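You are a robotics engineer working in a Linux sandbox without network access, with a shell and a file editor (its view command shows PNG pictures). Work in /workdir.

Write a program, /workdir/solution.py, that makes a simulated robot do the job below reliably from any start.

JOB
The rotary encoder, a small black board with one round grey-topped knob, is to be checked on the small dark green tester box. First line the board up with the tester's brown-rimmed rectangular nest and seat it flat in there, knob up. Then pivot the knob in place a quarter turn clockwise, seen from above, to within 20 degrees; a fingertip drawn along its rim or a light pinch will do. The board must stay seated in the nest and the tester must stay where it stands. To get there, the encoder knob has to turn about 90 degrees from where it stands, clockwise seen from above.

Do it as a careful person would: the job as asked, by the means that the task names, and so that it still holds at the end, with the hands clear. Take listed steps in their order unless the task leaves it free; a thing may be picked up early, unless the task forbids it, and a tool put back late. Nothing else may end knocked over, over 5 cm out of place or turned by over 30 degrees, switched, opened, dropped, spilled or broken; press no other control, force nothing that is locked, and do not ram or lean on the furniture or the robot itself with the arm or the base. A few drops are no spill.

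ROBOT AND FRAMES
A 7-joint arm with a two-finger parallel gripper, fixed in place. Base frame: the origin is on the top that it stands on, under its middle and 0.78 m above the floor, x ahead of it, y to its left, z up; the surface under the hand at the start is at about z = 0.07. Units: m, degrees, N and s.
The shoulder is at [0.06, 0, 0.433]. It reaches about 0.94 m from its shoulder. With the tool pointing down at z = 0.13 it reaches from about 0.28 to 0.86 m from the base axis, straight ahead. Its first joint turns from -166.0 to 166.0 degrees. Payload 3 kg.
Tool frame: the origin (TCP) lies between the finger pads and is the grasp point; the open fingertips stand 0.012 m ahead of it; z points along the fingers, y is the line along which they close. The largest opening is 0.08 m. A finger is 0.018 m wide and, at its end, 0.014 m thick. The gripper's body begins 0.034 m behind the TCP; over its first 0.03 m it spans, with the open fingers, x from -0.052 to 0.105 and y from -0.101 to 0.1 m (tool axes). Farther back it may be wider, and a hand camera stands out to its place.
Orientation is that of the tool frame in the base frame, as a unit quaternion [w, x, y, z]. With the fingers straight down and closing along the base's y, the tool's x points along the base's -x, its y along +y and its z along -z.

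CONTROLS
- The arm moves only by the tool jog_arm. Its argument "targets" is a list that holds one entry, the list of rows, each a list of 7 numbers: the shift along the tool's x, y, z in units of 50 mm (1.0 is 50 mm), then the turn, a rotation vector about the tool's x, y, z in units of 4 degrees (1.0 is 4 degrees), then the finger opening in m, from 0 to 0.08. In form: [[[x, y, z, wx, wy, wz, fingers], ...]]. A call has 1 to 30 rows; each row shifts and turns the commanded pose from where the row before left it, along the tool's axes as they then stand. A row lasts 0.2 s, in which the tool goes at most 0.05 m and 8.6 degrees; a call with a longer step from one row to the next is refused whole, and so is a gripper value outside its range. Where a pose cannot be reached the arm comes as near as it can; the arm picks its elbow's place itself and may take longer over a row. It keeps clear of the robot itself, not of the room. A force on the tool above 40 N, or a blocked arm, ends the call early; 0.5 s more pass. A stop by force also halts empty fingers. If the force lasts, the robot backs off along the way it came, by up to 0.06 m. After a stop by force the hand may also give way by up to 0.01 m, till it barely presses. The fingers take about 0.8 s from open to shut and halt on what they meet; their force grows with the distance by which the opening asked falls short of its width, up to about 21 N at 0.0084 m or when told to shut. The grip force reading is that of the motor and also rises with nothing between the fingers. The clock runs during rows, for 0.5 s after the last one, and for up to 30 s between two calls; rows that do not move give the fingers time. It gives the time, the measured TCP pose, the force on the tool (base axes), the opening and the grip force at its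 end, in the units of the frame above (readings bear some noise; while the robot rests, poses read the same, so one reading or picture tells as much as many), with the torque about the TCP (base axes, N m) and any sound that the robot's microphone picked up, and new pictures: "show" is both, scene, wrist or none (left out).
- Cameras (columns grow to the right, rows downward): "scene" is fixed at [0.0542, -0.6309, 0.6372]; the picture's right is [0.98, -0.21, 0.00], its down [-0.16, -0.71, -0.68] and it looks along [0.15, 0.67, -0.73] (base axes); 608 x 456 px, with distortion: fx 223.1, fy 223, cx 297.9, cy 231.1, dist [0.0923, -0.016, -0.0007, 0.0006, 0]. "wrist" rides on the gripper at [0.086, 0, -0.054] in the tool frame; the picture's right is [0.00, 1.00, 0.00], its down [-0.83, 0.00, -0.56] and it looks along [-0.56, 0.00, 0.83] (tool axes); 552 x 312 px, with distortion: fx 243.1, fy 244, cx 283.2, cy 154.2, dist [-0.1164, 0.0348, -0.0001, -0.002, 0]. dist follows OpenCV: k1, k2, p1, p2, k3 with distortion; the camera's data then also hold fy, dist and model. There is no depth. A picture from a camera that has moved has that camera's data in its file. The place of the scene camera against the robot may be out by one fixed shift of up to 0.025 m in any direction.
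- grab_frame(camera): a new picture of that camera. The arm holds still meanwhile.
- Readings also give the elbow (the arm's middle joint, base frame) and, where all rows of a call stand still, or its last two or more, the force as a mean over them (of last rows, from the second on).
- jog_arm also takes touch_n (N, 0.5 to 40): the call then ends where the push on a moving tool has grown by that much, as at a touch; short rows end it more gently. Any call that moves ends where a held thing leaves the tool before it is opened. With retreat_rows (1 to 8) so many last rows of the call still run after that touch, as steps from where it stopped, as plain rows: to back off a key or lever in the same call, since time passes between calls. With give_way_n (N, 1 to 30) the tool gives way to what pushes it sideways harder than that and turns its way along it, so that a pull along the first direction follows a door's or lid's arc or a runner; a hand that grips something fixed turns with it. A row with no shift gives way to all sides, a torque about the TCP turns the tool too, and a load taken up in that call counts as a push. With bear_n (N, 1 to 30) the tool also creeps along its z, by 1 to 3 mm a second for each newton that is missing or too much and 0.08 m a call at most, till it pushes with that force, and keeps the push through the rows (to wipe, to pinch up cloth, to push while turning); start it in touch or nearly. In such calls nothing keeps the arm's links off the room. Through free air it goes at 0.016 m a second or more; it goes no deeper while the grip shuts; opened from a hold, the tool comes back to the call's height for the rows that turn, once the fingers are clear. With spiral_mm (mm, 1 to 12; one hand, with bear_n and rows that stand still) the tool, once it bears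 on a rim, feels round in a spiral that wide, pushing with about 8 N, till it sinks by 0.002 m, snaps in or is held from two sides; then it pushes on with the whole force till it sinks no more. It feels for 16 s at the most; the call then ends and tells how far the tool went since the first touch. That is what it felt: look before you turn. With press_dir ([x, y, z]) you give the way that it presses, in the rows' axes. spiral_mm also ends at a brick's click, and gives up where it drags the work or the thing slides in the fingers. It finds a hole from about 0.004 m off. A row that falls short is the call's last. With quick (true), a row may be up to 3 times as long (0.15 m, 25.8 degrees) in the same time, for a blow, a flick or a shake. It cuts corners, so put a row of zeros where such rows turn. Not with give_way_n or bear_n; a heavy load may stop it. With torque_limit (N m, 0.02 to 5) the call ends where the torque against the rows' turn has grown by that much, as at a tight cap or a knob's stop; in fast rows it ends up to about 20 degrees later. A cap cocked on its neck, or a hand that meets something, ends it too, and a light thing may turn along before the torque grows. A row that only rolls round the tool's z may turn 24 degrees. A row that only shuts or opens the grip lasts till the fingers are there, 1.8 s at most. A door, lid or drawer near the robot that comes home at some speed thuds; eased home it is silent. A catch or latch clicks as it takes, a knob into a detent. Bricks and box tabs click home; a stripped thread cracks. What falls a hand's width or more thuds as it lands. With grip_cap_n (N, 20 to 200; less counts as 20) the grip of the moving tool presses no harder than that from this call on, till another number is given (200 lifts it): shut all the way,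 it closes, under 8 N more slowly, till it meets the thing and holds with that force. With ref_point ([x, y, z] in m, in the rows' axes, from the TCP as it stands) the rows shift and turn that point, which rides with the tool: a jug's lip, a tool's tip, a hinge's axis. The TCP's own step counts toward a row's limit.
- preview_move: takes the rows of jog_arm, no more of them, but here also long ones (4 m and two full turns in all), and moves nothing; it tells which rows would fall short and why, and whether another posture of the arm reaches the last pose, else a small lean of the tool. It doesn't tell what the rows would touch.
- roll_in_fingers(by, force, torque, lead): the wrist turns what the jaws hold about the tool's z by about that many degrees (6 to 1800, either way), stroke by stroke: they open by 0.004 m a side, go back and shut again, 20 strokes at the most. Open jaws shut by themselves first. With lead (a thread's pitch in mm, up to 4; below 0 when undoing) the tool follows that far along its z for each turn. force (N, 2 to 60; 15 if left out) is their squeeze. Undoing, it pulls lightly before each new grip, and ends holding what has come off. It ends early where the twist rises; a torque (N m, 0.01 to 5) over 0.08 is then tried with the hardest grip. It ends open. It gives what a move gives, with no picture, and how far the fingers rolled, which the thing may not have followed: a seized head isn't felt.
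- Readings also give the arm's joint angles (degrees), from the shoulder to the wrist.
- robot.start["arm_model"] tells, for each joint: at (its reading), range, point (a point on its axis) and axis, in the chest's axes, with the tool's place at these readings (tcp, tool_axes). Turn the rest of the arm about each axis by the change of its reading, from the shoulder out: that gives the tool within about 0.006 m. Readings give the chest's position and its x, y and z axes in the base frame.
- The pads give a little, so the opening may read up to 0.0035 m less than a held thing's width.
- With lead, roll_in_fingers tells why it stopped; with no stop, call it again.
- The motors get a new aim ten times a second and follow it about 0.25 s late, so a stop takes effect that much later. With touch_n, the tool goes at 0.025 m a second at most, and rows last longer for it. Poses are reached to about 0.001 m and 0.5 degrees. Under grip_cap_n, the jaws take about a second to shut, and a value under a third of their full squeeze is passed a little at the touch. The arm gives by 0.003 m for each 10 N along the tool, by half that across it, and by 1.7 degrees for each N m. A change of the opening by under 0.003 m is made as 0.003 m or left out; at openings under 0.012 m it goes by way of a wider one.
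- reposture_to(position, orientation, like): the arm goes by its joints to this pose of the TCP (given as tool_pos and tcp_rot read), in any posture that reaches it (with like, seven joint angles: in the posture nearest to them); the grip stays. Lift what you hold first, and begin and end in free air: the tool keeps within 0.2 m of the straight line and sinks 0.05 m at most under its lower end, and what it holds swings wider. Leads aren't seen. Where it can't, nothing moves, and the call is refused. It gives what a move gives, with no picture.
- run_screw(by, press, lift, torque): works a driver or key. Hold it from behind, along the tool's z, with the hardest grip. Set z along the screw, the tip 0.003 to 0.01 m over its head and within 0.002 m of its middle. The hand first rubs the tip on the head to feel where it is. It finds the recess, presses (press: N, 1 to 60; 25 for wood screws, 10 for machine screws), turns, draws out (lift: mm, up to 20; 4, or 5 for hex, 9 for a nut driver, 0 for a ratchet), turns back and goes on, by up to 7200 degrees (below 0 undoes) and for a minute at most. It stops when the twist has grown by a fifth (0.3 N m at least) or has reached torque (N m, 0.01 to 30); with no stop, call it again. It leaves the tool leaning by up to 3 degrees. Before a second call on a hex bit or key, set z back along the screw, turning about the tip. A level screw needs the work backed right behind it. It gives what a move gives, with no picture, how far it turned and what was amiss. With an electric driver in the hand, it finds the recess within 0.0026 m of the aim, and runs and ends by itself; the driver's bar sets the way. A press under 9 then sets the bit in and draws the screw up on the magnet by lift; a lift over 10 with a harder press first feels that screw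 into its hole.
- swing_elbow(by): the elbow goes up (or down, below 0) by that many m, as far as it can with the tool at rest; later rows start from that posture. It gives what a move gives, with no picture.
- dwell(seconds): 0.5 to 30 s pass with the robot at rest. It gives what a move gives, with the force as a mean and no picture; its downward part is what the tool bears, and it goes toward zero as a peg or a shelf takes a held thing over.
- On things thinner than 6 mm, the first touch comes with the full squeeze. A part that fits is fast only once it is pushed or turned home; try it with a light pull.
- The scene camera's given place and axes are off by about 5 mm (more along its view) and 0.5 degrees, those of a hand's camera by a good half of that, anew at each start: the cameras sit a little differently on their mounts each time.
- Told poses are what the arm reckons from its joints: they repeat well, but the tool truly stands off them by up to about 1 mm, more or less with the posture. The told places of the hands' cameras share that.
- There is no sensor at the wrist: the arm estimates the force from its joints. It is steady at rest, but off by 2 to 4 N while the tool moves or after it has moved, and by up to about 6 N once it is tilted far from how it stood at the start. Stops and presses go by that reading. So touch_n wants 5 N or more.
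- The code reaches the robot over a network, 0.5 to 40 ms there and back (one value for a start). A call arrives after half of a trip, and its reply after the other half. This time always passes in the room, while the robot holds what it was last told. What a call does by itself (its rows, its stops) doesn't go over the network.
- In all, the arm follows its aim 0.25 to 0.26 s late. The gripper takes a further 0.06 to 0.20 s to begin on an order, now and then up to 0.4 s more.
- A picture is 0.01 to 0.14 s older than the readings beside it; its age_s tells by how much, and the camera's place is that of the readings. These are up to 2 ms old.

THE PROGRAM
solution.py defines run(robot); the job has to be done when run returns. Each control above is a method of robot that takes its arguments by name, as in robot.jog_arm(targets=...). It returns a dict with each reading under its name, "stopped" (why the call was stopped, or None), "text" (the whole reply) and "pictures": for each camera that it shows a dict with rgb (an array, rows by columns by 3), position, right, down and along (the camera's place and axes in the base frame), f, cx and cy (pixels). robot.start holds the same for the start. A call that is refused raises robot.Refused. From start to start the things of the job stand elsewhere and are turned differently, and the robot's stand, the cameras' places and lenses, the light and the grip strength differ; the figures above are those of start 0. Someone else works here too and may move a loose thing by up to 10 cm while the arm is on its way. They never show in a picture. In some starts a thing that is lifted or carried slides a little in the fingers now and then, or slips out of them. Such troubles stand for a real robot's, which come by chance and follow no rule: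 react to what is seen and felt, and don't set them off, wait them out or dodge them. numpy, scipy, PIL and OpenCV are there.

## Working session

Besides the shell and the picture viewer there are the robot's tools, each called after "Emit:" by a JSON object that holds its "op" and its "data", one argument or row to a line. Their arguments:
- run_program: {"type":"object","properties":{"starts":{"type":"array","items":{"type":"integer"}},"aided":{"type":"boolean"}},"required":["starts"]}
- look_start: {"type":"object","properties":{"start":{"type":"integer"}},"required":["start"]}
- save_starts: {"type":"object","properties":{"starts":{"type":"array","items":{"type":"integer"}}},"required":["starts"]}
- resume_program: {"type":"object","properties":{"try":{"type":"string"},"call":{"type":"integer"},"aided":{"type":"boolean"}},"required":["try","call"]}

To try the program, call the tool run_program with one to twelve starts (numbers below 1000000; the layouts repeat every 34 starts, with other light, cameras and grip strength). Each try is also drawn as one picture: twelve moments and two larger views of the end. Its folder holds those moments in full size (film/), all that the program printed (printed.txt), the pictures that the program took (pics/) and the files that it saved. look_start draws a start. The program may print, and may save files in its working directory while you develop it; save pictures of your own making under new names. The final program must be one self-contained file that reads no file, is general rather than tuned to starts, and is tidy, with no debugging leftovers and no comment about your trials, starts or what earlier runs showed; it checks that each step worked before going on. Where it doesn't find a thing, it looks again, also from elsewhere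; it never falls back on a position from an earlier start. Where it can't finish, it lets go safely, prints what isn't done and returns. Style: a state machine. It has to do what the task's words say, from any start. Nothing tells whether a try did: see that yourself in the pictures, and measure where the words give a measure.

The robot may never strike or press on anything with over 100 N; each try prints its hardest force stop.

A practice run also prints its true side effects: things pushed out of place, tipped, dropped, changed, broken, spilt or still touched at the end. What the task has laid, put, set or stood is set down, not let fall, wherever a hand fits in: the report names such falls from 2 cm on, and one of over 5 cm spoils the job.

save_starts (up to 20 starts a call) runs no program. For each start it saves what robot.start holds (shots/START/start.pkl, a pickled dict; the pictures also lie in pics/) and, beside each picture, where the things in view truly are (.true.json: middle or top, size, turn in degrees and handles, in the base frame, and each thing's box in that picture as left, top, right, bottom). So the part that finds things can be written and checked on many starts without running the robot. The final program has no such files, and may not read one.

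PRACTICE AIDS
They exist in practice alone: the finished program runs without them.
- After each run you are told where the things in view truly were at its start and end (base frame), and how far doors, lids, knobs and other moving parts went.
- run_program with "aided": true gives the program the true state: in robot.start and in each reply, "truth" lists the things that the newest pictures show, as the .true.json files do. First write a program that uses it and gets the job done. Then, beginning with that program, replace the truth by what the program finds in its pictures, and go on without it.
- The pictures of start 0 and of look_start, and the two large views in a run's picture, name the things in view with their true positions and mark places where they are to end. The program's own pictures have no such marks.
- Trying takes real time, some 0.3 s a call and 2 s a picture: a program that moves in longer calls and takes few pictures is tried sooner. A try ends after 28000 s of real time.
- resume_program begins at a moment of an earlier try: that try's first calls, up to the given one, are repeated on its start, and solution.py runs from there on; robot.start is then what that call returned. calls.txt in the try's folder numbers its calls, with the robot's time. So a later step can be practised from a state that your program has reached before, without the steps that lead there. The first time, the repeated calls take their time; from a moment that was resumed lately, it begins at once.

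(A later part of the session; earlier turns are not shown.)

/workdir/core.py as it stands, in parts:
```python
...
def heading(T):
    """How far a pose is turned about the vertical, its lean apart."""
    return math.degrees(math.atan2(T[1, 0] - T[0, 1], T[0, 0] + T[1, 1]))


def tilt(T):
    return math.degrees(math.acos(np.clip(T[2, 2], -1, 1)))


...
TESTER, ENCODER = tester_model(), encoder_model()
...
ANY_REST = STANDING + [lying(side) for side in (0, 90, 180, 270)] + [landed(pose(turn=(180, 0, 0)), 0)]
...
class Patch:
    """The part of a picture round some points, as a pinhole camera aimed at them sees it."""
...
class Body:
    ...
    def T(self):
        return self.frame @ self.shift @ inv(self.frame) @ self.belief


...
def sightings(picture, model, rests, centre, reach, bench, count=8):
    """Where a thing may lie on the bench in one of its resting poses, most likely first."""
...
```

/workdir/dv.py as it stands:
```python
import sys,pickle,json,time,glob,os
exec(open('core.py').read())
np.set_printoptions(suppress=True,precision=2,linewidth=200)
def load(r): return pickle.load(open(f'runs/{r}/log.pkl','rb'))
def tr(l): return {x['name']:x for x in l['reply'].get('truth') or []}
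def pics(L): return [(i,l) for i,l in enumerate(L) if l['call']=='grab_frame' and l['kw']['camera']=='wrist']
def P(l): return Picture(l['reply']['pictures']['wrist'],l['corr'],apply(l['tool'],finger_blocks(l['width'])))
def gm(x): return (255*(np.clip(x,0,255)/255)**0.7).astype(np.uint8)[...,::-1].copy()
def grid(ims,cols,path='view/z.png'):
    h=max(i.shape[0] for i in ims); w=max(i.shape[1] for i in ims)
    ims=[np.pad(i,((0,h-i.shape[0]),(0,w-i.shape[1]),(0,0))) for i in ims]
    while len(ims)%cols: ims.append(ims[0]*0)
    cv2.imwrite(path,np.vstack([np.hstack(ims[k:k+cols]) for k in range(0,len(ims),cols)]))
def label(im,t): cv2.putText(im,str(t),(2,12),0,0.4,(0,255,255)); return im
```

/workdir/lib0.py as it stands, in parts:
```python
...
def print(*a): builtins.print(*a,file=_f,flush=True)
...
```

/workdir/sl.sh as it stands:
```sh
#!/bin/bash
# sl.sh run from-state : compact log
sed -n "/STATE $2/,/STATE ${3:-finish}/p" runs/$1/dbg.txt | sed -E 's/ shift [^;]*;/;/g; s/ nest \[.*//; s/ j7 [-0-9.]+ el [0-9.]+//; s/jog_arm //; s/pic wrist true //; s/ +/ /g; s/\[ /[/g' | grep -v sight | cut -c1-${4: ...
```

Emit:
{"op": "run_program", "data": {
  "starts": [27,28,29,30,31,32],
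  "aided": true
}}

```text
start 27: the program ran to its end; ended at 165 s after 84 calls; force stops 0; side effects: none; picture: runs/012_start27/film.png
truly, at the start (base frame, m): rotary encoder middle [0.131, -0.523, 0.077], turned 164.0 degrees; encoder nest top [0.369, -0.481, 0.09], turned -45.0 degrees; encoder knob middle [0.132, -0.52, 0.093], turned to 0.0 degrees (shut 0.0, open 360.0); hot plate switch middle [0.491, -0.291, 0.097], turned to -12.0 degrees (shut -12.0, open 12.0); encoder tester middle [0.384, -0.497, 0.083], turned -45.0 degrees; encoder tester switch middle [0.397, -0.524, 0.094], turned to 12.0 degrees (shut -12.0, open 12.0); reflow hot plate middle [0.575, -0.266, 0.104], turned -45.0 degrees; parts scale middle [0.274, -0.175, 0.08], turned -45.0 degrees; small prototyping board middle [0.655, -0.075, 0.423], turned -37.0 degrees; relay module middle [0.704, -0.131, 0.365], turned -48.0 degrees; display module middle [0.613, -0.042, 0.293], turned -46.0 degrees; motion sensor board middle [0.702, -0.135, 0.297], turned -39.0 degrees; blank boards drawer middle [0.65, -0.043, 0.435], slid to -0.0 (shut 0.0, open 0.115); positioning drawer middle [0.65, -0.043, 0.37], slid to 0.0 (shut 0.0, open 0.115); relay module middle [0.741, -0.168, 0.365], turned -51.0 degrees; motion sensor board middle [0.737, -0.17, 0.297], turned -37.0 degrees
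truly, at the end (base frame, m): rotary encoder middle [0.227, -0.47, 0.079], turned 107.0 degrees; encoder nest top [0.369, -0.481, 0.09], turned -45.0 degrees; encoder knob middle [0.219, -0.456, 0.078], turned to 0.3 degrees (shut 0.0, open 360.0); encoder tester middle [0.384, -0.497, 0.083], turned -45.0 degrees; encoder tester switch middle [0.397, -0.524, 0.094], turned to 12.0 degrees (shut -12.0, open 12.0); hot plate switch middle [0.491, -0.291, 0.097], turned to -12.0 degrees (shut -12.0, open 12.0); probe lead middle [0.579, -0.519, 0.077]; reflow hot plate middle [0.575, -0.266, 0.104], turned -45.0 degrees
truly, parts that move: encoder knob turns from 0 (shut) to 360 (open) degrees: 0 at the start, 0 to 0.3 on the way, 0.3 at the end; hot plate switch turns from -12 (shut) to 12 (open) degrees: -12 at the start, -12 to -12 on the way, -12 at the end; encoder tester switch turns from -12 (shut) to 12 (open) degrees: 12 at the start, 12 to 12 on the way, 12 at the end; blank boards drawer slides from 0 (shut) to 115 (open) mm: -0 at the start, -0 to -0 on the way, -0 at the end; positioning drawer slides from 0 (shut) to 115 (open) mm: 0 at the start, 0 to 0 on the way, 0 at the end; displays drawer slides from 0 (shut) to 115 (open) mm: 0 at the start, 0 to 0 on the way, 0 at the end; spares drawer slides from 0 (shut) to 115 (open) mm: 0 at the start, 0 to 0 on the way, 0 at the end; meter dial turns from -60 (shut) to 60 (open) degrees: -60 at the start, -60 to -60 on the way, -60 at the end
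Not done: the encoder lies where the fingers can not get at it.
grasp carry find_again look_over_tester find_encoder grasp carry line_up find_again look_over_tester find_encoder pick_up give_up

start 28: the program ran to its end; ended at 130 s after 88 calls; force stops 0; side effects: none; picture: runs/012_start28/film.png
truly, at the start (base frame, m): rotary encoder middle [0.313, -0.639, 0.077], turned -154.0 degrees; encoder nest top [0.349, -0.532, 0.09], turned -45.0 degrees; encoder knob middle [0.311, -0.636, 0.093], turned to 0.0 degrees (shut 0.0, open 360.0); tare button middle [0.245, -0.275, 0.089], slid to -0.0 (shut 0.0, open 0.002); parts scale middle [0.255, -0.226, 0.08], turned -45.0 degrees; encoder tester middle [0.364, -0.548, 0.083], turned -45.0 degrees; encoder tester switch middle [0.377, -0.575, 0.094], turned to 12.0 degrees (shut -12.0, open 12.0)
truly, at the end (base frame, m): rotary encoder middle [0.349, -0.533, 0.097], turned -44.0 degrees; encoder nest top [0.349, -0.532, 0.09], turned -45.0 degrees; encoder knob middle [0.347, -0.535, 0.113], turned to 91.4 degrees (shut 0.0, open 360.0); encoder tester switch middle [0.377, -0.575, 0.094], turned to 12.0 degrees (shut -12.0, open 12.0); encoder tester middle [0.364, -0.548, 0.083], turned -45.0 degrees; probe lead middle [0.543, -0.554, 0.077]; hot plate switch middle [0.456, -0.326, 0.097], turned to -12.0 degrees (shut -12.0, open 12.0); probe lead middle [0.612, -0.527, 0.08]; meter dial middle [0.629, -0.431, 0.11], turned to -60.0 degrees (shut -60.0, open 60.0); reflow hot plate middle [0.54, -0.302, 0.104], turned -45.0 degrees; multimeter middle [0.634, -0.427, 0.093], turned -45.0 degrees; test probe middle [0.707, -0.615, 0.077], turned -45.0 degrees; test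 probe middle [0.743, -0.58, 0.077], turned -45.0 degrees; power resistor middle [0.758, -0.529, 0.077], turned -45.0 degrees
truly, parts that move: encoder knob turns from 0 (shut) to 360 (open) degrees: 0 at the start, 0 to 91.4 on the way, 91.4 at the end; tare button slides from 0 (shut) to 2 (open) mm: -0 at the start, -0 to -0 on the way, -0 at the end; encoder tester switch turns from -12 (shut) to 12 (open) degrees: 12 at the start, 12 to 12 on the way, 12 at the end; hot plate switch turns from -12 (shut) to 12 (open) degrees: -12 at the start, -12 to -12 on the way, -12 at the end; meter dial turns from -60 (shut) to 60 (open) degrees: -60 at the start, -60 to -60 on the way, -60 at the end; grey fan switch turns from -12 (shut) to 12 (open) degrees: -12 at the start, -12 to -12 on the way, -12 at the end
The board is seated and the knob is turned by 92 degrees clockwise.
grasp carry find_again look_over_tester pick_up put_down find_again grasp carry line_up lower inspect turn inspect finish

start 29: the program ran to its end; ended at 127 s after 92 calls; force stops 0; side effects: none; picture: runs/012_start29/film.png
truly, at the start (base frame, m): rotary encoder middle [0.166, -0.459, 0.077], turned -114.0 degrees; encoder nest top [0.329, -0.513, 0.09], turned -45.0 degrees; encoder knob middle [0.164, -0.457, 0.093], turned to 0.0 degrees (shut 0.0, open 360.0); encoder tester middle [0.345, -0.528, 0.083], turned -45.0 degrees; encoder tester switch middle [0.357, -0.555, 0.094], turned to 12.0 degrees (shut -12.0, open 12.0); tare button middle [0.226, -0.255, 0.089], slid to -0.0 (shut 0.0, open 0.002)
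truly, at the end (base frame, m): rotary encoder middle [0.329, -0.511, 0.097], turned -44.0 degrees; encoder nest top [0.329, -0.512, 0.09], turned -45.0 degrees; encoder knob middle [0.327, -0.513, 0.113], turned to 88.7 degrees (shut 0.0, open 360.0); encoder tester switch middle [0.357, -0.555, 0.094], turned to 12.0 degrees (shut -12.0, open 12.0); encoder tester middle [0.344, -0.528, 0.083], turned -45.0 degrees; probe lead middle [0.543, -0.554, 0.077]; hot plate switch middle [0.456, -0.326, 0.097], turned to -12.0 degrees (shut -12.0, open 12.0); probe lead middle [0.612, -0.527, 0.08]; tare button middle [0.226, -0.255, 0.089], slid to -0.0 (shut 0.0, open 0.002); meter dial middle [0.629, -0.431, 0.11], turned to -60.0 degrees (shut -60.0, open 60.0); reflow hot plate middle [0.54, -0.302, 0.104], turned -45.0 degrees; multimeter middle [0.634, -0.427, 0.093], turned -45.0 degrees; parts scale middle [0.235, -0.206, 0.08], turned -45.0 degrees; test probe middle [0.707, -0.615, 0.077], turned -45.0 degrees; test probe middle [0.743, -0.58, 0.077], turned -45.0 degrees
truly, parts that move: encoder knob turns from 0 (shut) to 360 (open) degrees: 0 at the start, -0.8 to 88.7 on the way, 88.7 at the end; encoder tester switch turns from -12 (shut) to 12 (open) degrees: 12 at the start, 12 to 12 on the way, 12 at the end; tare button slides from 0 (shut) to 2 (open) mm: -0 at the start, -0 to -0 on the way, -0 at the end; hot plate switch turns from -12 (shut) to 12 (open) degrees: -12 at the start, -12 to -12 on the way, -12 at the end; meter dial turns from -60 (shut) to 60 (open) degrees: -60 at the start, -60 to -60 on the way, -60 at the end; grey fan switch turns from -12 (shut) to 12 (open) degrees: -12 at the start, -12 to -12 on the way, -12 at the end
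The board is seated and the knob is turned by 90 degrees clockwise.
grasp carry find_again look_over_tester pick_up put_down find_again grasp carry line_up lower inspect turn inspect finish

start 30: the program ran to its end; ended at 558 s after 304 calls; force stops 0; side effects: encoder tester was pushed out of place; picture: runs/012_start30/film.png
truly, at the start (base frame, m): rotary encoder middle [0.084, -0.465, 0.077], turned 78.0 degrees; encoder nest top [0.357, -0.541, 0.09], turned -45.0 degrees; encoder knob middle [0.087, -0.466, 0.093], turned to 0.0 degrees (shut 0.0, open 360.0); charger board middle [0.557, -0.062, 0.358], turned -50.0 degrees; display module middle [0.651, -0.151, 0.293], turned -42.0 degrees; controller board middle [0.563, -0.052, 0.297], turned -52.0 degrees; positioning drawer middle [0.65, -0.114, 0.37], slid to 0.0 (shut 0.0, open 0.115); chargers drawer middle [0.56, -0.024, 0.37], slid to 0.0 (shut 0.0, open 0.115); controller board middle [0.526, -0.023, 0.297], turned -49.0 degrees; charger board middle [0.585, -0.036, 0.358], turned -41.0 degrees; hot plate switch middle [0.491, -0.362, 0.097], turned to -12.0 degrees (shut -12.0, open 12.0); displays drawer middle [0.65, -0.114, 0.304], slid to 0.0 (shut 0.0, open 0.115); controllers drawer middle [0.56, -0.024, 0.304], slid to 0.0 (shut 0.0, open 0.115); motion sensor board middle [0.702, -0.205, 0.297], turned -39.0 degrees; grey fan rotor middle [0.607, -0.15, 0.17], turned to -0.0 degrees (shut 0.0, open 360.0); parts scale middle [0.263, -0.235, 0.08], turned -45.0 degrees
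truly, at the end (base frame, m): rotary encoder middle [0.243, -0.47, 0.077], turned -168.0 degrees; encoder nest top [0.29, -0.505, 0.09], turned 11.0 degrees; encoder knob middle [0.243, -0.467, 0.093], turned to 70.3 degrees (shut 0.0, open 360.0); encoder tester middle [0.312, -0.501, 0.083], turned 11.0 degrees; encoder tester switch middle [0.342, -0.506, 0.094], turned to 12.0 degrees (shut -12.0, open 12.0); tare button middle [0.254, -0.283, 0.089], slid to -0.0 (shut 0.0, open 0.002); parts scale middle [0.263, -0.235, 0.08], turned -45.0 degrees; probe lead middle [0.579, -0.589, 0.077]; meter dial middle [0.665, -0.466, 0.11], turned to -60.0 degrees (shut -60.0, open 60.0); probe lead middle [0.647, -0.562, 0.08]; pasted circuit board middle [0.442, -0.109, 0.072], turned -45.0 degrees
truly, parts that move: encoder knob turns from 0 (shut) to 360 (open) degrees: 0 at the start, -4.1 to 71.1 on the way, 70.3 at the end; positioning drawer slides from 0 (shut) to 115 (open) mm: 0 at the start, 0 to 0 on the way, 0 at the end; chargers drawer slides from 0 (shut) to 115 (open) mm: 0 at the start, 0 to 0 on the way, 0 at the end; hot plate switch turns from -12 (shut) to 12 (open) degrees: -12 at the start, -12 to -12 on the way, -12 at the end; displays drawer slides from 0 (shut) to 115 (open) mm: 0 at the start, 0 to 0 on the way, 0 at the end; controllers drawer slides from 0 (shut) to 115 (open) mm: 0 at the start, 0 to 0 on the way, 0 at the end; grey fan rotor turns from 0 (shut) to 360 (open) degrees: -0 at the start, -0 to -0 on the way, -0 at the end; tare button slides from 0 (shut) to 2 (open) mm: -0 at the start, -0 to -0 on the way, -0 at the end
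Not done: the step "find_again" did not work.
grasp carry find_again look_over_tester find_encoder grasp carry line_up start_over put_down find_tester calibrate find_encoder pick_up put_down find_again pick_up put_down find_again look_over_tester pick_up put_down find_again pick_up put_down find_again pick_up put_down find_again look_over_tester pick_up put_down find_again pick_up put_down find_again pick_up put_down find_again look_over_tester pick_up put_down find_again look_over_tester pick_up put_down find_again pick_up put_down find_again look_over_tester pick_up put_down give_up

start 31: the program ran to its end; ended at 133 s after 97 calls; force stops 0; side effects: none; picture: runs/012_start31/film.png
truly, at the start (base frame, m): rotary encoder middle [0.208, -0.536, 0.077], turned 1.0 degrees; encoder nest top [0.418, -0.602, 0.09], turned -45.0 degrees; encoder knob middle [0.208, -0.539, 0.093], turned to 0.0 degrees (shut 0.0, open 360.0); tare button middle [0.315, -0.344, 0.089], slid to -0.0 (shut 0.0, open 0.002)
truly, at the end (base frame, m): rotary encoder middle [0.418, -0.602, 0.097], turned -45.0 degrees; encoder nest top [0.418, -0.602, 0.09], turned -45.0 degrees; encoder knob middle [0.415, -0.604, 0.113], turned to 94.3 degrees (shut 0.0, open 360.0); encoder tester switch middle [0.446, -0.645, 0.094], turned to 12.0 degrees (shut -12.0, open 12.0); encoder tester middle [0.433, -0.617, 0.083], turned -45.0 degrees; probe lead middle [0.543, -0.554, 0.077]; probe lead middle [0.611, -0.527, 0.08]; meter dial middle [0.629, -0.431, 0.11], turned to -60.0 degrees (shut -60.0, open 60.0); test probe middle [0.707, -0.615, 0.077], turned -45.0 degrees; multimeter middle [0.634, -0.427, 0.093], turned -45.0 degrees; test probe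 middle [0.742, -0.58, 0.077], turned -45.0 degrees; reflow hot plate middle [0.54, -0.302, 0.104], turned -45.0 degrees; parts scale middle [0.324, -0.296, 0.08], turned -45.0 degrees; power resistor middle [0.758, -0.529, 0.077], turned -45.0 degrees; cartridge fuse middle [0.82, -0.594, 0.075], turned -45.0 degrees
truly, parts that move: encoder knob turns from 0 (shut) to 360 (open) degrees: 0 at the start, 0 to 94.3 on the way, 94.3 at the end; tare button slides from 0 (shut) to 2 (open) mm: -0 at the start, -0 to -0 on the way, -0 at the end; encoder tester switch turns from -12 (shut) to 12 (open) degrees: 12 at the start, 12 to 12 on the way, 12 at the end; hot plate switch turns from -12 (shut) to 12 (open) degrees: -12 at the start, -12 to -12 on the way, -12 at the end; meter dial turns from -60 (shut) to 60 (open) degrees: -60 at the start, -60 to -60 on the way, -60 at the end; grey fan switch turns from -12 (shut) to 12 (open) degrees: -12 at the start, -12 to -12 on the way, -12 at the end
The board is seated and the knob is turned by 92 degrees clockwise.
grasp carry find_again look_over_tester pick_up put_down find_again grasp carry line_up lower inspect turn inspect finish

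start 32: the program ran to its end; ended at 149 s after 102 calls; force stops 0; side effects: none; picture: runs/012_start32/film.png
truly, at the start (base frame, m): rotary encoder middle [0.284, -0.665, 0.077], turned 93.0 degrees; encoder nest top [0.349, -0.595, 0.09], turned -45.0 degrees; encoder knob middle [0.287, -0.665, 0.093], turned to 0.0 degrees (shut 0.0, open 360.0); charger board middle [0.522, -0.027, 0.358], turned -50.0 degrees; small prototyping board middle [0.583, -0.074, 0.423], turned -41.0 degrees; small prototyping board middle [0.619, -0.11, 0.423], turned -37.0 degrees; display module middle [0.616, -0.115, 0.293], turned -42.0 degrees; positioning drawer middle [0.614, -0.079, 0.37], slid to 0.0 (shut 0.0, open 0.115); controller board middle [0.527, -0.017, 0.297], turned -52.0 degrees; blank boards drawer middle [0.614, -0.079, 0.435], slid to -0.0 (shut 0.0, open 0.115); displays drawer middle [0.614, -0.079, 0.304], slid to 0.0 (shut 0.0, open 0.115); charger board middle [0.549, -0.001, 0.358], turned -41.0 degrees; chargers drawer middle [0.524, 0.011, 0.37], slid to 0.0 (shut 0.0, open 0.115); controller board middle [0.49, 0.012, 0.297], turned -49.0 degrees; relay module middle [0.669, -0.167, 0.365], turned -48.0 degrees; controllers drawer middle [0.524, 0.011, 0.304], slid to 0.0 (shut 0.0, open 0.115)
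truly, at the end (base frame, m): rotary encoder middle [0.35, -0.595, 0.097], turned -46.0 degrees; encoder nest top [0.349, -0.595, 0.09], turned -45.0 degrees; encoder knob middle [0.347, -0.597, 0.113], turned to 88.9 degrees (shut 0.0, open 360.0); encoder tester switch middle [0.377, -0.638, 0.094], turned to 12.0 degrees (shut -12.0, open 12.0); encoder tester middle [0.365, -0.611, 0.083], turned -45.0 degrees; probe lead middle [0.543, -0.554, 0.077]; probe lead middle [0.611, -0.527, 0.08]; tare button middle [0.246, -0.338, 0.089], slid to -0.0 (shut 0.0, open 0.002); hot plate switch middle [0.456, -0.326, 0.097], turned to -12.0 degrees (shut -12.0, open 12.0); multimeter middle [0.634, -0.427, 0.093], turned -45.0 degrees; parts scale middle [0.255, -0.289, 0.08], turned -45.0 degrees; test probe middle [0.707, -0.615, 0.077], turned -45.0 degrees; reflow hot plate middle [0.54, -0.302, 0.104], turned -45.0 degrees; test probe middle [0.742, -0.58, 0.077], turned -45.0 degrees; power resistor middle [0.758, -0.529, 0.077], turned -45.0 degrees
truly, parts that move: encoder knob turns from 0 (shut) to 360 (open) degrees: 0 at the start, -0.7 to 88.9 on the way, 88.9 at the end; positioning drawer slides from 0 (shut) to 115 (open) mm: 0 at the start, 0 to 0 on the way, 0 at the end; blank boards drawer slides from 0 (shut) to 115 (open) mm: -0 at the start, -0 to -0 on the way, -0 at the end; displays drawer slides from 0 (shut) to 115 (open) mm: 0 at the start, 0 to 0 on the way, 0 at the end; chargers drawer slides from 0 (shut) to 115 (open) mm: 0 at the start, 0 to 0 on the way, 0 at the end; controllers drawer slides from 0 (shut) to 115 (open) mm: 0 at the start, 0 to 0 on the way, 0 at the end; grey fan rotor turns from 0 (shut) to 360 (open) degrees: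 -0 at the start, -0 to -0 on the way, -0 at the end; relays drawer slides from 0 (shut) to 115 (open) mm: 0 at the start, 0 to 0 on the way, 0 at the end
The board is seated and the knob is turned by 88 degrees clockwise.
grasp carry find_again look_over_tester pick_up put_down find_again grasp carry line_up lower inspect turn inspect finish
```

```bash
cd /workdir && ./sl.sh 012_start27 grasp xxx 170 | grep -v "board in" | awk '/^STATE/||/fallen/||/plan/||/landing/||/enc/||/fit/||/thud|click|stop/' | head -120
```

```text
STATE grasp
 #21 enc [0.131, -0.523, 0.077] 164.0 0 knob [0.132, -0.52, 0.093] 0.0
 fit E like 0.89 at [131.78 -521.08 69.64] yaw 163.0 tilt 0.0;
 #23 enc [0.131, -0.523, 0.077] 164.0 0 knob [0.132, -0.52, 0.093] 0.0
 fit E like 0.85 at [131.76 -520.79 69.64] yaw 163.1 tilt 0.0;
 #25 enc [0.131, -0.523, 0.077] 164.0 0 knob [0.132, -0.52, 0.093] 0.0
 fit E like 0.83 at [131.67 -520.86 69.73] yaw 162.5 tilt 0.1;
 #27 enc [0.132, -0.523, 0.078] 164.0 1 knob [0.133, -0.52, 0.093] 0.0
 fit E like 0.80 at [132.28 -520.9 69.71] yaw 162.9 tilt 0.1;
STATE carry
 #29 t 43.0 p [196.4 -507.7 131.2] F [0.0, -1.3, -0.1] w 0.0 15.5 stopped in row 8: the held thing left the tool; the commanded pose is now the measured one
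STATE find_again
 #36 enc [0.179, -0.516, 0.077] -162.0 0 knob [0.178, -0.513, 0.093] 0.0
 fit E like 0.34 at [170.33 -505.37 99.91] yaw -94.0 tilt 180.0;
 fit E like 0.44 at [170.88 -504.6 83.94] yaw 39.9 tilt 104.0;
 fit E like 0.37 at [171.43 -504.87 90.61] yaw -142.9 tilt 119.0;
 fit E like 0.28 at [171.53 -507.92 99.92] yaw 13.9 tilt 180.0;
 fit E like 0.45 at [168.32 -501.8 99.9 ] yaw -27.8 tilt 180.0;
 fit E like 0.23 at [171.12 -503.11 90.61] yaw 179.7 tilt 119.0;
 fit E like 0.53 at [169.43 -504.01 99.9 ] yaw 161.1 tilt 180.0;
 fit E like 0.37 at [171.4 -504.88 79.47] yaw 129.6 tilt 95.0;
 fit E like 0.44 at [172.44 -508.06 99.9 ] yaw -29.9 tilt 180.0;
 fit E like 0.66 at [386.14 -536.76 69.62] yaw 76.3 tilt 0.0;
 fit E like 0.28 at [372.78 -531.21 69.61] yaw 31.1 tilt 0.0;
 fit E like 0.57 at [384.71 -536.1 69.62] yaw -105.9 tilt 0.0;
 fit E like 0.45 at [366.21 -526.35 99.92] yaw 98.6 tilt 180.0;
 fit E like 0.59 at [382.37 -534.74 69.62] yaw 117.3 tilt 0.0;
 fit E like 0.42 at [368.89 -527.37 99.92] yaw -98.3 tilt 180.0;
 fit E like 0.51 at [370.59 -528.07 99.92] yaw -40.8 tilt 180.0;
 fit E like 0.55 at [379.82 -531.75 90.61] yaw 69.4 tilt 119.0;
 fit E like 0.25 at [372.66 -531.34 69.61] yaw -5.9 tilt 0.0;
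 fit E like 0.56 at [362.54 -458.67 69.62] yaw 88.8 tilt 0.0;
 fit E like 0.69 at [369.74 -461.09 83.94] yaw -84.9 tilt 104.0;
 fit E like 0.65 at [360.15 -458.69 69.62] yaw 50.4 tilt 0.0;
 fit E like 0.47 at [358.39 -458.68 69.62] yaw -104.0 tilt 0.0;
 fit E like 0.45 at [357.77 -458.77 69.62] yaw 135.3 tilt 0.0;
 fit E like 0.41 at [376.06 -458.49 90.61] yaw 90.8 tilt 119.0;
 fit E like 0.45 at [380.13 -453.08 79.48] yaw 30.2 tilt 95.0;
 fit E like 0.23 at [379.02 -453.79 79.48] yaw -149.5 tilt 95.0;
 fit E like 0.48 at [359.81 -458.8 69.62] yaw -148.4 tilt 0.0;
 fit E like 0.59 at [339.5 -366.72 69.62] yaw 105.6 tilt 0.0;
 fit E like 0.51 at [345.42 -359.76 83.93] yaw -58.3 tilt 104.0;
 fit E like 0.47 at [339.48 -367.87 69.62] yaw -77.6 tilt 0.0;
 fit E like 0.22 at [349.43 -376.44 79.48] yaw -90.4 tilt 95.0;
 fit E like 0.55 at [348.91 -364.8 79.48] yaw -154.0 tilt 95.0;
 fit E like 0.45 at [352.79 -361.39 79.48] yaw 34.7 tilt 95.0;
 fit E like 0.26 at [339.41 -373.95 79.48] yaw -118.6 tilt 95.0;
 fit E like 0.35 at [345.1 -361.23 90.61] yaw 122.0 tilt 119.0;
 fit E like 0.26 at [354.03 -375.44 79.48] yaw 109.4 tilt 95.0;
STATE look_over_tester
 #38 enc [0.179, -0.516, 0.077] -162.0 0 knob [0.178, -0.513, 0.093] 0.0
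 #40 enc [0.179, -0.516, 0.077] -162.0 0 knob [0.178, -0.513, 0.093] 0.0
 #42 enc [0.179, -0.516, 0.077] -162.0 0 knob [0.178, -0.513, 0.093] 0.0
 #44 enc [0.179, -0.516, 0.077] -162.0 0 knob [0.178, -0.513, 0.093] 0.0
 fallen 0 knob [488.52 -580.58 105.38] tilt 78
STATE find_encoder
 #46 pic scene true enc [0.179, -0.516, 0.077] -162.0 0 knob [0.178, -0.513, 0.093] 0.0
 #48 enc [0.179, -0.516, 0.077] -162.0 0 knob [0.178, -0.513, 0.093] 0.0
 #50 enc [0.179, -0.516, 0.077] -162.0 0 knob [0.178, -0.513, 0.093] 0.0
 fit E like 0.51 at [172.26 -498.42 99.89] yaw -145.1 tilt 180.0;
 fit E like 0.90 at [178.06 -513.59 69.62] yaw -161.7 tilt 0.0;
 fit E like 0.38 at [172.64 -500.28 90.59] yaw -178.2 tilt 119.0;
 fit E like 0.41 at [171.46 -496.52 99.89] yaw 52.9 tilt 180.0;
 fit E like 0.37 at [172.99 -500.81 90.58] yaw -153.4 tilt 119.0;
 fit E like 0.40 at [170.25 -497.71 99.9 ] yaw -141.4 tilt 180.0;
 fit E like 0.37 at [170.21 -495.6 99.9 ] yaw 1.6 tilt 180.0;
 fit E like 0.50 at [173.39 -500.82 83.93] yaw 0.8 tilt 104.0;
 fit E like 0.41 at [172.46 -496.16 99.9 ] yaw -144.5 tilt 180.0;
STATE grasp
 #52 enc [0.179, -0.516, 0.077] -162.0 0 knob [0.178, -0.513, 0.093] 0.0
 fit E like 0.87 at [178.14 -514.48 69.62] yaw -162.1 tilt 0.0;
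 #54 enc [0.179, -0.516, 0.077] -162.0 0 knob [0.178, -0.513, 0.093] 0.0
 fit E like 0.85 at [178.03 -513.95 69.62] yaw -162.8 tilt 0.0;
 #56 enc [0.179, -0.516, 0.077] -162.0 0 knob [0.178, -0.513, 0.093] 0.0
 fit E like 0.85 at [178.21 -514.04 69.57] yaw -162.3 tilt 0.0;
 #59 enc [0.18, -0.516, 0.077] -162.0 0 knob [0.179, -0.513, 0.093] 0.0
 fit E like 0.81 at [178.28 -513.8 69.61] yaw -162.6 tilt 0.0;
STATE carry
 #61 t 99.4 p [252.4 -501.8 132.4] F [-1.1, -1.4, 0.2] w 0.0 15.3 stopped in row 9: the held thing left the tool; the commanded pose is now the measured one
STATE line_up
STATE find_again
 #66 enc [0.227, -0.47, 0.079] 107.0 95 knob [0.219, -0.456, 0.078] 0.3
 fit E like 0.23 at [213.89 -454.94 90.59] yaw 173.0 tilt 119.0;
 fit E like 0.36 at [207.45 -464.82 99.9 ] yaw 119.7 tilt 180.0;
 fit E like 0.42 at [208.32 -462.6 99.9 ] yaw -63.1 tilt 180.0;
 fit E like 0.50 at [209.87 -477.66 83.93] yaw 156.0 tilt 104.0;
 fit E like 0.19 at [210.45 -459.66 90.59] yaw -108.1 tilt 119.0;
 fit E like 0.54 at [209.9 -478.62 79.48] yaw -112.4 tilt 95.0;
 fit E like 0.32 at [211.1 -460.89 99.91] yaw -95.3 tilt 180.0;
 fit E like 0.41 at [207.96 -459.64 99.9 ] yaw 111.7 tilt 180.0;
 fit E like 0.48 at [198.38 -469.69 79.49] yaw 28.8 tilt 95.0;
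 fit E like 0.72 at [382.55 -534.09 83.94] yaw 101.2 tilt 104.0;
 fit E like 0.60 at [393.95 -532.43 79.48] yaw -165.2 tilt 95.0;
 fit E like 0.54 at [376.36 -530.75 90.61] yaw -84.2 tilt 119.0;
 fit E like 0.70 at [383.86 -525.21 83.94] yaw 49.3 tilt 104.0;
 fit E like 0.60 at [395.16 -535.43 79.48] yaw 25.2 tilt 95.0;
 fit E like 0.41 at [403.11 -517.34 79.48] yaw -73.3 tilt 95.0;
 fit E like 0.53 at [383.98 -528.86 79.48] yaw -21.7 tilt 95.0;
 fit E like 0.47 at [378.4 -523.54 90.61] yaw -135.1 tilt 119.0;
 fit E like 0.42 at [378.62 -524.24 99.92] yaw 83.6 tilt 180.0;
 fit E like 0.36 at [356.54 -462.96 90.61] yaw -139.7 tilt 119.0;
 fit E like 0.54 at [333.29 -491.77 90.61] yaw -46.4 tilt 119.0;
 fit E like 0.26 at [339.83 -493.84 79.48] yaw -161.1 tilt 95.0;
 fit E like 0.16 at [349.12 -462.6 99.93] yaw 163.2 tilt 180.0;
 fit E like 0.39 at [340.51 -472.01 99.92] yaw 115.9 tilt 180.0;
 fit E like 0.10 at [337.53 -468.83 99.92] yaw -149.2 tilt 180.0;
 fit E like 0.14 at [339.52 -493.6 79.48] yaw 15.5 tilt 95.0;
 fit E like 0.48 at [337.76 -473.64 90.61] yaw 172.0 tilt 119.0;
 fit E like 0.30 at [338.22 -486.35 79.48] yaw -51.0 tilt 95.0;
 fit E like 0.56 at [340.86 -366.01 69.62] yaw 117.5 tilt 0.0;
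 fit E like 0.20 at [343.9 -375.43 79.48] yaw -111.2 tilt 95.0;
 fit E like 0.13 at [338.81 -364.05 79.48] yaw -16.2 tilt 95.0;
 fit E like 0.50 at [349.73 -361.7 83.93] yaw -59.5 tilt 104.0;
 fit E like 0.55 at [330.73 -371.34 90.6 ] yaw -93.8 tilt 119.0;
 fit E like 0.51 at [335.41 -376.94 90.6 ] yaw -48.9 tilt 119.0;
 fit E like 0.40 at [333.14 -369.86 83.93] yaw 119.0 tilt 104.0;
 fit E like 0.24 at [340.39 -380.26 90.6 ] yaw 6.9 tilt 119.0;
 fit E like 0.37 at [338.34 -369.22 79.48] yaw 9.9 tilt 95.0;
STATE look_over_tester
 #68 enc [0.227, -0.47, 0.079] 107.0 95 knob [0.219, -0.456, 0.078] 0.3
```

```bash
cd /workdir && ./sl.sh 012_start30 grasp xxx 170 | grep -v "board in" | awk '/^STATE/||/fallen/||/plan/||/landing/||/enc/||/thud|click|stop/' | head -90
```

```text
STATE grasp
 #23 enc [0.084, -0.465, 0.077] 78.0 0 knob [0.087, -0.466, 0.093] 0.0
 #25 enc [0.084, -0.465, 0.077] 78.0 0 knob [0.087, -0.466, 0.093] 0.0
 #27 enc [0.084, -0.465, 0.077] 78.0 0 knob [0.087, -0.466, 0.093] 0.0
 #30 enc [0.084, -0.466, 0.077] 78.0 0 knob [0.087, -0.466, 0.093] 0.0
STATE carry
 #32 t 50.2 p [252.6 -509.1 132.1] F [-0.9, -0.5, 0.2] w 0.0 24.9 stopped in row 13: the held thing left the tool; the commanded pose is now the measured one
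STATE find_again
 #39 enc [0.224, -0.497, 0.077] 11.0 0 knob [0.225, -0.5, 0.093] 0.0
STATE look_over_tester
 #41 enc [0.224, -0.497, 0.077] 11.0 0 knob [0.225, -0.5, 0.093] 0.0
 #43 enc [0.224, -0.497, 0.077] 11.0 0 knob [0.225, -0.5, 0.093] 0.0
 #45 enc [0.224, -0.497, 0.077] 11.0 0 knob [0.225, -0.5, 0.093] 0.0
 #47 enc [0.224, -0.497, 0.077] 11.0 0 knob [0.225, -0.5, 0.093] 0.0
 fallen 0 knob [464.11 -643.41 107.37] tilt 53
STATE find_encoder
 #49 pic scene true enc [0.224, -0.497, 0.077] 11.0 0 knob [0.225, -0.5, 0.093] 0.0
 #51 enc [0.224, -0.497, 0.077] 11.0 0 knob [0.225, -0.5, 0.093] 0.0
 #53 enc [0.224, -0.497, 0.077] 11.0 0 knob [0.225, -0.5, 0.093] 0.0
STATE grasp
 #55 enc [0.224, -0.497, 0.077] 11.0 0 knob [0.225, -0.5, 0.093] 0.0
 #57 enc [0.224, -0.497, 0.077] 11.0 0 knob [0.225, -0.5, 0.093] 0.0
 #59 enc [0.224, -0.497, 0.077] 11.0 0 knob [0.225, -0.5, 0.093] 0.0
 #62 enc [0.224, -0.497, 0.077] 11.0 0 knob [0.224, -0.5, 0.093] -0.2
STATE carry
STATE line_up
 #65 enc [0.358, -0.541, 0.111] -45.0 0 knob [0.356, -0.543, 0.126] -0.2
 #66 t 114.4 p [356. -542.6 126.7] F [-1.0, -0.6, 4.6] w 0.0135 35.5 click 
 #67 enc [0.359, -0.54, 0.097] -44.0 0 knob [0.357, -0.543, 0.113] -3.7
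STATE start_over
STATE put_down
 landing (array([224.25, -498.07, 98.4 ]), 'lean', 2, 'tilt', 0)
 #69 t 118.1 p [223.9 -498.5 132.7] F [0.6, -0.1, 0.5] w 0.0135 36.2 click 
 #71 t 121.3 p [224.8 -501. 107.9] F [-0.3, 0.0, 4.0] w 0.0135 35.6 click stopped in row 7: the force on the tool changed by as much as was asked; the commanded pose now 
STATE find_tester
 #74 pic scene true enc [0.237, -0.493, 0.077] 10.0 0 knob [0.238, -0.496, 0.093] 70.9
 #76 enc [0.237, -0.493, 0.077] 10.0 0 knob [0.238, -0.496, 0.093] 70.9
 #78 enc [0.237, -0.493, 0.077] 10.0 0 knob [0.238, -0.496, 0.093] 70.9
STATE calibrate
 #80 enc [0.237, -0.493, 0.077] 10.0 0 knob [0.238, -0.496, 0.093] 70.9
 #82 enc [0.237, -0.493, 0.077] 10.0 0 knob [0.238, -0.496, 0.093] 70.9
 #84 enc [0.237, -0.493, 0.077] 10.0 0 knob [0.238, -0.496, 0.093] 70.9
 #86 enc [0.237, -0.493, 0.077] 10.0 0 knob [0.238, -0.496, 0.093] 70.9
STATE find_encoder
 #88 pic scene true enc [0.237, -0.493, 0.077] 10.0 0 knob [0.238, -0.496, 0.093] 70.9
 #90 enc [0.237, -0.493, 0.077] 10.0 0 knob [0.238, -0.496, 0.093] 70.9
 #92 enc [0.237, -0.493, 0.077] 10.0 0 knob [0.238, -0.496, 0.093] 70.9
 #94 enc [0.237, -0.493, 0.077] 10.0 0 knob [0.238, -0.496, 0.093] 70.9
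 #96 enc [0.237, -0.493, 0.077] 10.0 0 knob [0.238, -0.496, 0.093] 70.9
 #99 enc [0.237, -0.493, 0.077] 10.0 0 knob [0.238, -0.496, 0.093] 70.9
 #101 enc [0.237, -0.493, 0.077] 10.0 0 knob [0.238, -0.496, 0.093] 70.9
 #104 enc [0.237, -0.493, 0.077] 10.0 0 knob [0.238, -0.496, 0.093] 70.9
 #106 enc [0.237, -0.493, 0.077] 10.0 0 knob [0.238, -0.496, 0.093] 70.9
STATE pick_up
 plan True (array([237.68, -493.33, 98.39]), 'lean', 0, 'open', 45.0, 'held', array([-0. , -0.01, -29. , -0.01, 0.01, 25.63]))
STATE put_down
 landing (array([249.69, -463.51, 100.03]), 'lean', 23, 'tilt', 23)
STATE find_again
 #120 enc [0.241, -0.466, 0.077] 42.0 0 knob [0.243, -0.468, 0.093] 71.0
STATE pick_up
 plan True (array([242.45, -466.24, 98.38]), 'lean', 0, 'open', 45.0, 'held', array([-0.01, -0.01, -29. , 0. , 0.04, 55.5 ]))
STATE put_down
 landing (array([249.69, -463.51, 101.21]), 'lean', 23, 'tilt', 23)
STATE find_again
STATE look_over_tester
 #133 enc [0.236, -0.467, 0.077] 98.0 0 knob [0.239, -0.467, 0.093] 71.0
 #135 enc [0.236, -0.467, 0.077] 98.0 0 knob [0.239, -0.467, 0.093] 71.0
 #137 enc [0.236, -0.467, 0.077] 98.0 0 knob [0.239, -0.467, 0.093] 71.0
 #139 enc [0.236, -0.467, 0.077] 98.0 0 knob [0.239, -0.467, 0.093] 71.0
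 fallen 539 knob [238.99 -466.03 90.97] tilt 4
STATE pick_up
 plan True (array([239.35, -466.1 , 97.36]), 'lean', 3, 'open', 45.0, 'held', array([-0.4 , 0.04, -29. , -0.47, 0.91, -65.96]))
STATE put_down
 landing (array([249.69, -463.51, 101.54]), 'lean', 23, 'tilt', 24)
STATE find_again
 #154 enc [0.24, -0.475, 0.077] 141.0 0 knob [0.242, -0.473, 0.093] 71.0
STATE pick_up
 plan True (array([242.06, -470.47, 98.38]), 'lean', 0, 'open', 45.0, 'held', array([0. , -0.01, -29. , -0.01, 0.04, 154.99]))
STATE put_down
 landing (array([249.69, -463.51, 100.33]), 'lean', 23, 'tilt', 23)
STATE find_again
 #169 enc [0.239, -0.472, 0.077] -160.0 0 knob [0.237, -0.469, 0.093] 71.0
STATE pick_up
 plan True (array([237.74, -467.17, 98.39]), 'lean', 0, 'open', 45.0, 'held', array([0. , 0.01, -29. , 0.01, 0.02, -145.55]))
STATE put_down
 landing (array([249.69, -463.51, 101.39]), 'lean', 23, 'tilt', 23)
STATE find_again
STATE look_over_tester
 #182 enc [0.248, -0.468, 0.077] -134.0 0 knob [0.246, -0.466, 0.093] 71.0
 #184 enc [0.248, -0.468, 0.077] -134.0 0 knob [0.246, -0.466, 0.093] 71.0
```

```bash
cd /workdir && ./sl.sh 012_start27 grasp xxx 170 | tail -32; ./sl.sh 012_start30 line_up put_down 200 | head -24
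```

```text
STATE find_encoder
 #75 t 127.8 p [383.8 -505.3 259.3] F [-1.3, -0.2, -0.3] w 0.08 0.0 
 #76 pic scene true enc [0.227, -0.47, 0.079] 107.0 95 knob [0.219, -0.456, 0.078] 0.3
 #77 t 138.6 p [369.4 -481.8 259.3] F [-0.9, -0.5, 1.1] w 0.08 0.1 
 #78 enc [0.227, -0.47, 0.079] 107.0 95 knob [0.219, -0.456, 0.078] 0.3
 #79 t 149.4 p [369.6 -481.9 259.5] F [-0.7, -0.5, 0.1] w 0.08 0.0 
 #80 t 150.1 p [369.7 -481.9 259.4] F [-1.4, -0.7, 0.2] w 0.08 0.1 
 #81 enc [0.227, -0.47, 0.079] 107.0 95 knob [0.219, -0.456, 0.078] 0.3
 #82 t 157.2 p [228.7 -434.3 184.5] F [0.8, -0.7, 0.3] w 0.08 0.0 
 #83 enc [0.227, -0.47, 0.079] 107.0 95 knob [0.219, -0.456, 0.078] 0.3
 fit E like 0.44 at [218.14 -449.34 99.91] yaw -76.6 tilt 180.0;
 fit E like 0.46 at [217.36 -452.24 99.91] yaw 167.5 tilt 180.0;
 fit E like 0.34 at [217.19 -450.58 90.6 ] yaw -145.1 tilt 119.0;
 fit E like 0.39 at [218.62 -445.56 99.9 ] yaw -12.4 tilt 180.0;
 fit E like 0.42 at [220.07 -448.26 99.91] yaw 47.9 tilt 180.0;
 fit E like 0.57 at [216.72 -450.64 83.93] yaw 31.9 tilt 104.0;
 fit E like 0.23 at [218.73 -451.94 90.61] yaw 177.5 tilt 119.0;
 fit E like 0.33 at [219.1 -452.1 99.92] yaw -6.7 tilt 180.0;
 fit E like 0.23 at [219.72 -453.61 99.92] yaw -86.6 tilt 180.0;
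 fit E like 0.69 at [389.3 -533.51 69.62] yaw -6.6 tilt 0.0;
 fit E like 0.69 at [389.32 -533.61 69.62] yaw -101.5 tilt 0.0;
 fit E like 0.77 at [389.02 -533.56 69.62] yaw 68.8 tilt 0.0;
 fit E like 0.73 at [389.28 -534.11 69.62] yaw 109.4 tilt 0.0;
 fit E like 0.37 at [374.82 -517.17 99.92] yaw -168.7 tilt 180.0;
 fit E like 0.74 at [383. -523.91 83.94] yaw 38.2 tilt 104.0;
 fit E like 0.75 at [390.01 -533.21 69.62] yaw -139.9 tilt 0.0;
 fit E like 0.68 at [389.77 -533.7 69.62] yaw -47.2 tilt 0.0;
 fit E like 0.74 at [388.39 -532.26 69.62] yaw 154.1 tilt 0.0;
STATE pick_up
 plan False None
STATE give_up
 #84 t 165.1 p [229.5 -434.4 258.9] F [-1.5, 0.2, -0.6] w 0.08 0.0 
STATE line_up
 #65 enc [0.358, -0.541, 0.111] -45.0 0 knob [0.356, -0.543, 0.126] -0.2
 fit E like 0.75 at [355.27 -542.05 102.84] yaw -45.0 tilt 0.7; T like 0.85 at [357.24 -539.3 89.37] yaw -44.9 tilt 0.1;
 board in
 #66 t 114.4 p [356. -542.6 126.7] F [-1.0, -0.6, 4.6] w 0.0135 35.5 click 
 #67 enc [0.359, -0.54, 0.097] -44.0 0 knob [0.357, -0.543, 0.113] -3.7
 fit E like 0.43 at [354.92 -541.45 97.96] yaw -45.5 tilt 1.5; T like 0.85 at [357.27 -539.09 88.67] yaw -45.1 tilt 0.3;
 board in
 fit E like 0.43 at [354.71 -541.58 97.94] yaw -45.6 tilt 2.1; T like 0.85 at [357.27 -539.09 88.66] yaw -45.1 tilt 0.2;
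 board in
STATE start_over
STATE put_down
```

```bash
cd /workdir && cat > d15.py <<'EOF'
from dv import *
ims=[]
for r,i in (('012_start27',36),('012_start27',66),('012_start27',83),('012_start30',39)):
    L=load(r); l=L[i]; p=P(l); t=tr(l)['rotary encoder']; c=np.array(t['centre'])*1000
    print(t)
    pa=Patch(p,np.array([c-18,c+18]),6)
    im=cv2.resize(gm(pa.rgb),None,fx=4,fy=4,interpolation=cv2.INTER_CUBIC); ims.append(label(im,f'{r} {i}'))
    F=sightings(p,ENCODER,ANY_REST,c,60,l['bench'],1)[0]
    for k,rest in enumerate(ANY_REST):
        f=[(round(m,2),T[:2,3].round().tolist(),round(heading(T))) for m,T in F if abs(T[2,3]-l['bench']-rest[2,3])<0.01 and abs(T[2,0]-rest[2,0])<0.01][:3]
        print(k,round(tilt(rest)),f)
grid(ims,4)
EOF
python d15.py
```

```text
{'name': 'rotary encoder', 'centre': [0.179, -0.516, 0.077], 'size': [0.019, 0.034, 0.015], 'yaw': -162.0, 'tilt': 0, 'foot_top_z': [0.07, 0.085]}
0 0 [(0.33, [178.0, -514.0], -165), (0.43, [178.0, -513.0], -150), (0.43, [178.0, -515.0], 180)]
1 95 [(0.3, [168.0, -504.0], -45), (0.33, [172.0, -501.0], -60), (0.34, [174.0, -496.0], -90)]
2 104 [(0.23, [169.0, -504.0], 45), (0.27, [171.0, -500.0], 30), (0.32, [165.0, -508.0], 60)]
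3 95 [(0.29, [169.0, -504.0], 135), (0.33, [173.0, -501.0], 120), (0.35, [175.0, -496.0], 90)]
4 119 [(0.23, [170.0, -504.0], -135), (0.25, [172.0, -503.0], -150), (0.26, [171.0, -497.0], 180)]
5 180 [(0.23, [171.0, -505.0], 0), (0.24, [171.0, -504.0], 0), (0.24, [169.0, -504.0], 0)]
{'name': 'rotary encoder', 'centre': [0.227, -0.47, 0.079], 'size': [0.019, 0.034, 0.015], 'yaw': 107.0, 'tilt': 95, 'foot_top_z': [0.069, 0.09]}
0 0 [(0.53, [223.0, -456.0], 90), (0.56, [224.0, -454.0], 75), (0.56, [223.0, -456.0], 105)]
1 95 [(0.39, [203.0, -472.0], 45), (0.41, [207.0, -474.0], 60), (0.42, [201.0, -469.0], 30)]
2 104 [(0.37, [204.0, -473.0], 135), (0.39, [206.0, -475.0], 150), (0.41, [203.0, -458.0], 90)]
3 95 [(0.38, [203.0, -472.0], -135), (0.39, [207.0, -476.0], -120), (0.4, [201.0, -468.0], -150)]
4 119 [(0.29, [211.0, -451.0], 180), (0.31, [207.0, -451.0], -165), (0.33, [215.0, -453.0], 165)]
5 180 [(0.32, [206.0, -462.0], 0), (0.33, [208.0, -461.0], 0), (0.34, [206.0, -463.0], 0)]
{'name': 'rotary encoder', 'centre': [0.227, -0.47, 0.079], 'size': [0.019, 0.034, 0.015], 'yaw': 107.0, 'tilt': 95, 'foot_top_z': [0.069, 0.09]}
0 0 [(0.7, [223.0, -461.0], 90), (0.71, [224.0, -461.0], -120), (0.71, [224.0, -462.0], -150)]
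1 95 [(0.38, [214.0, -449.0], -45), (0.38, [220.0, -444.0], -105), (0.39, [214.0, -443.0], -90)]
2 104 [(0.32, [217.0, -448.0], 30), (0.36, [214.0, -448.0], 45), (0.38, [217.0, -448.0], 0)]
3 95 [(0.36, [215.0, -449.0], 135), (0.37, [221.0, -444.0], 75), (0.39, [219.0, -448.0], 120)]
4 119 [(0.31, [213.0, -445.0], -135), (0.32, [216.0, -443.0], -150), (0.33, [220.0, -444.0], 165)]
5 180 [(0.3, [217.0, -448.0], 0), (0.3, [216.0, -449.0], 0), (0.31, [217.0, -447.0], 0)]
{'name': 'rotary encoder', 'centre': [0.224, -0.497, 0.077], 'size': [0.019, 0.034, 0.015], 'yaw': 11.0, 'tilt': 0, 'foot_top_z': [0.07, 0.085]}
0 0 [(0.4, [225.0, -498.0], 15), (0.44, [224.0, -498.0], 0), (0.44, [225.0, -497.0], -45)]
1 95 [(0.36, [216.0, -489.0], -45), (0.37, [219.0, -485.0], -60), (0.4, [229.0, -479.0], -120)]
2 104 [(0.28, [214.0, -489.0], 45), (0.29, [211.0, -491.0], 60), (0.34, [218.0, -484.0], 30)]
3 95 [(0.36, [219.0, -485.0], 120), (0.36, [216.0, -488.0], 135), (0.41, [224.0, -479.0], 75)]
4 119 [(0.25, [214.0, -489.0], -135), (0.26, [213.0, -491.0], -120), (0.28, [217.0, -481.0], 180)]
5 180 [(0.22, [217.0, -490.0], 0), (0.23, [217.0, -491.0], 0), (0.25, [218.0, -492.0], 0)]
```

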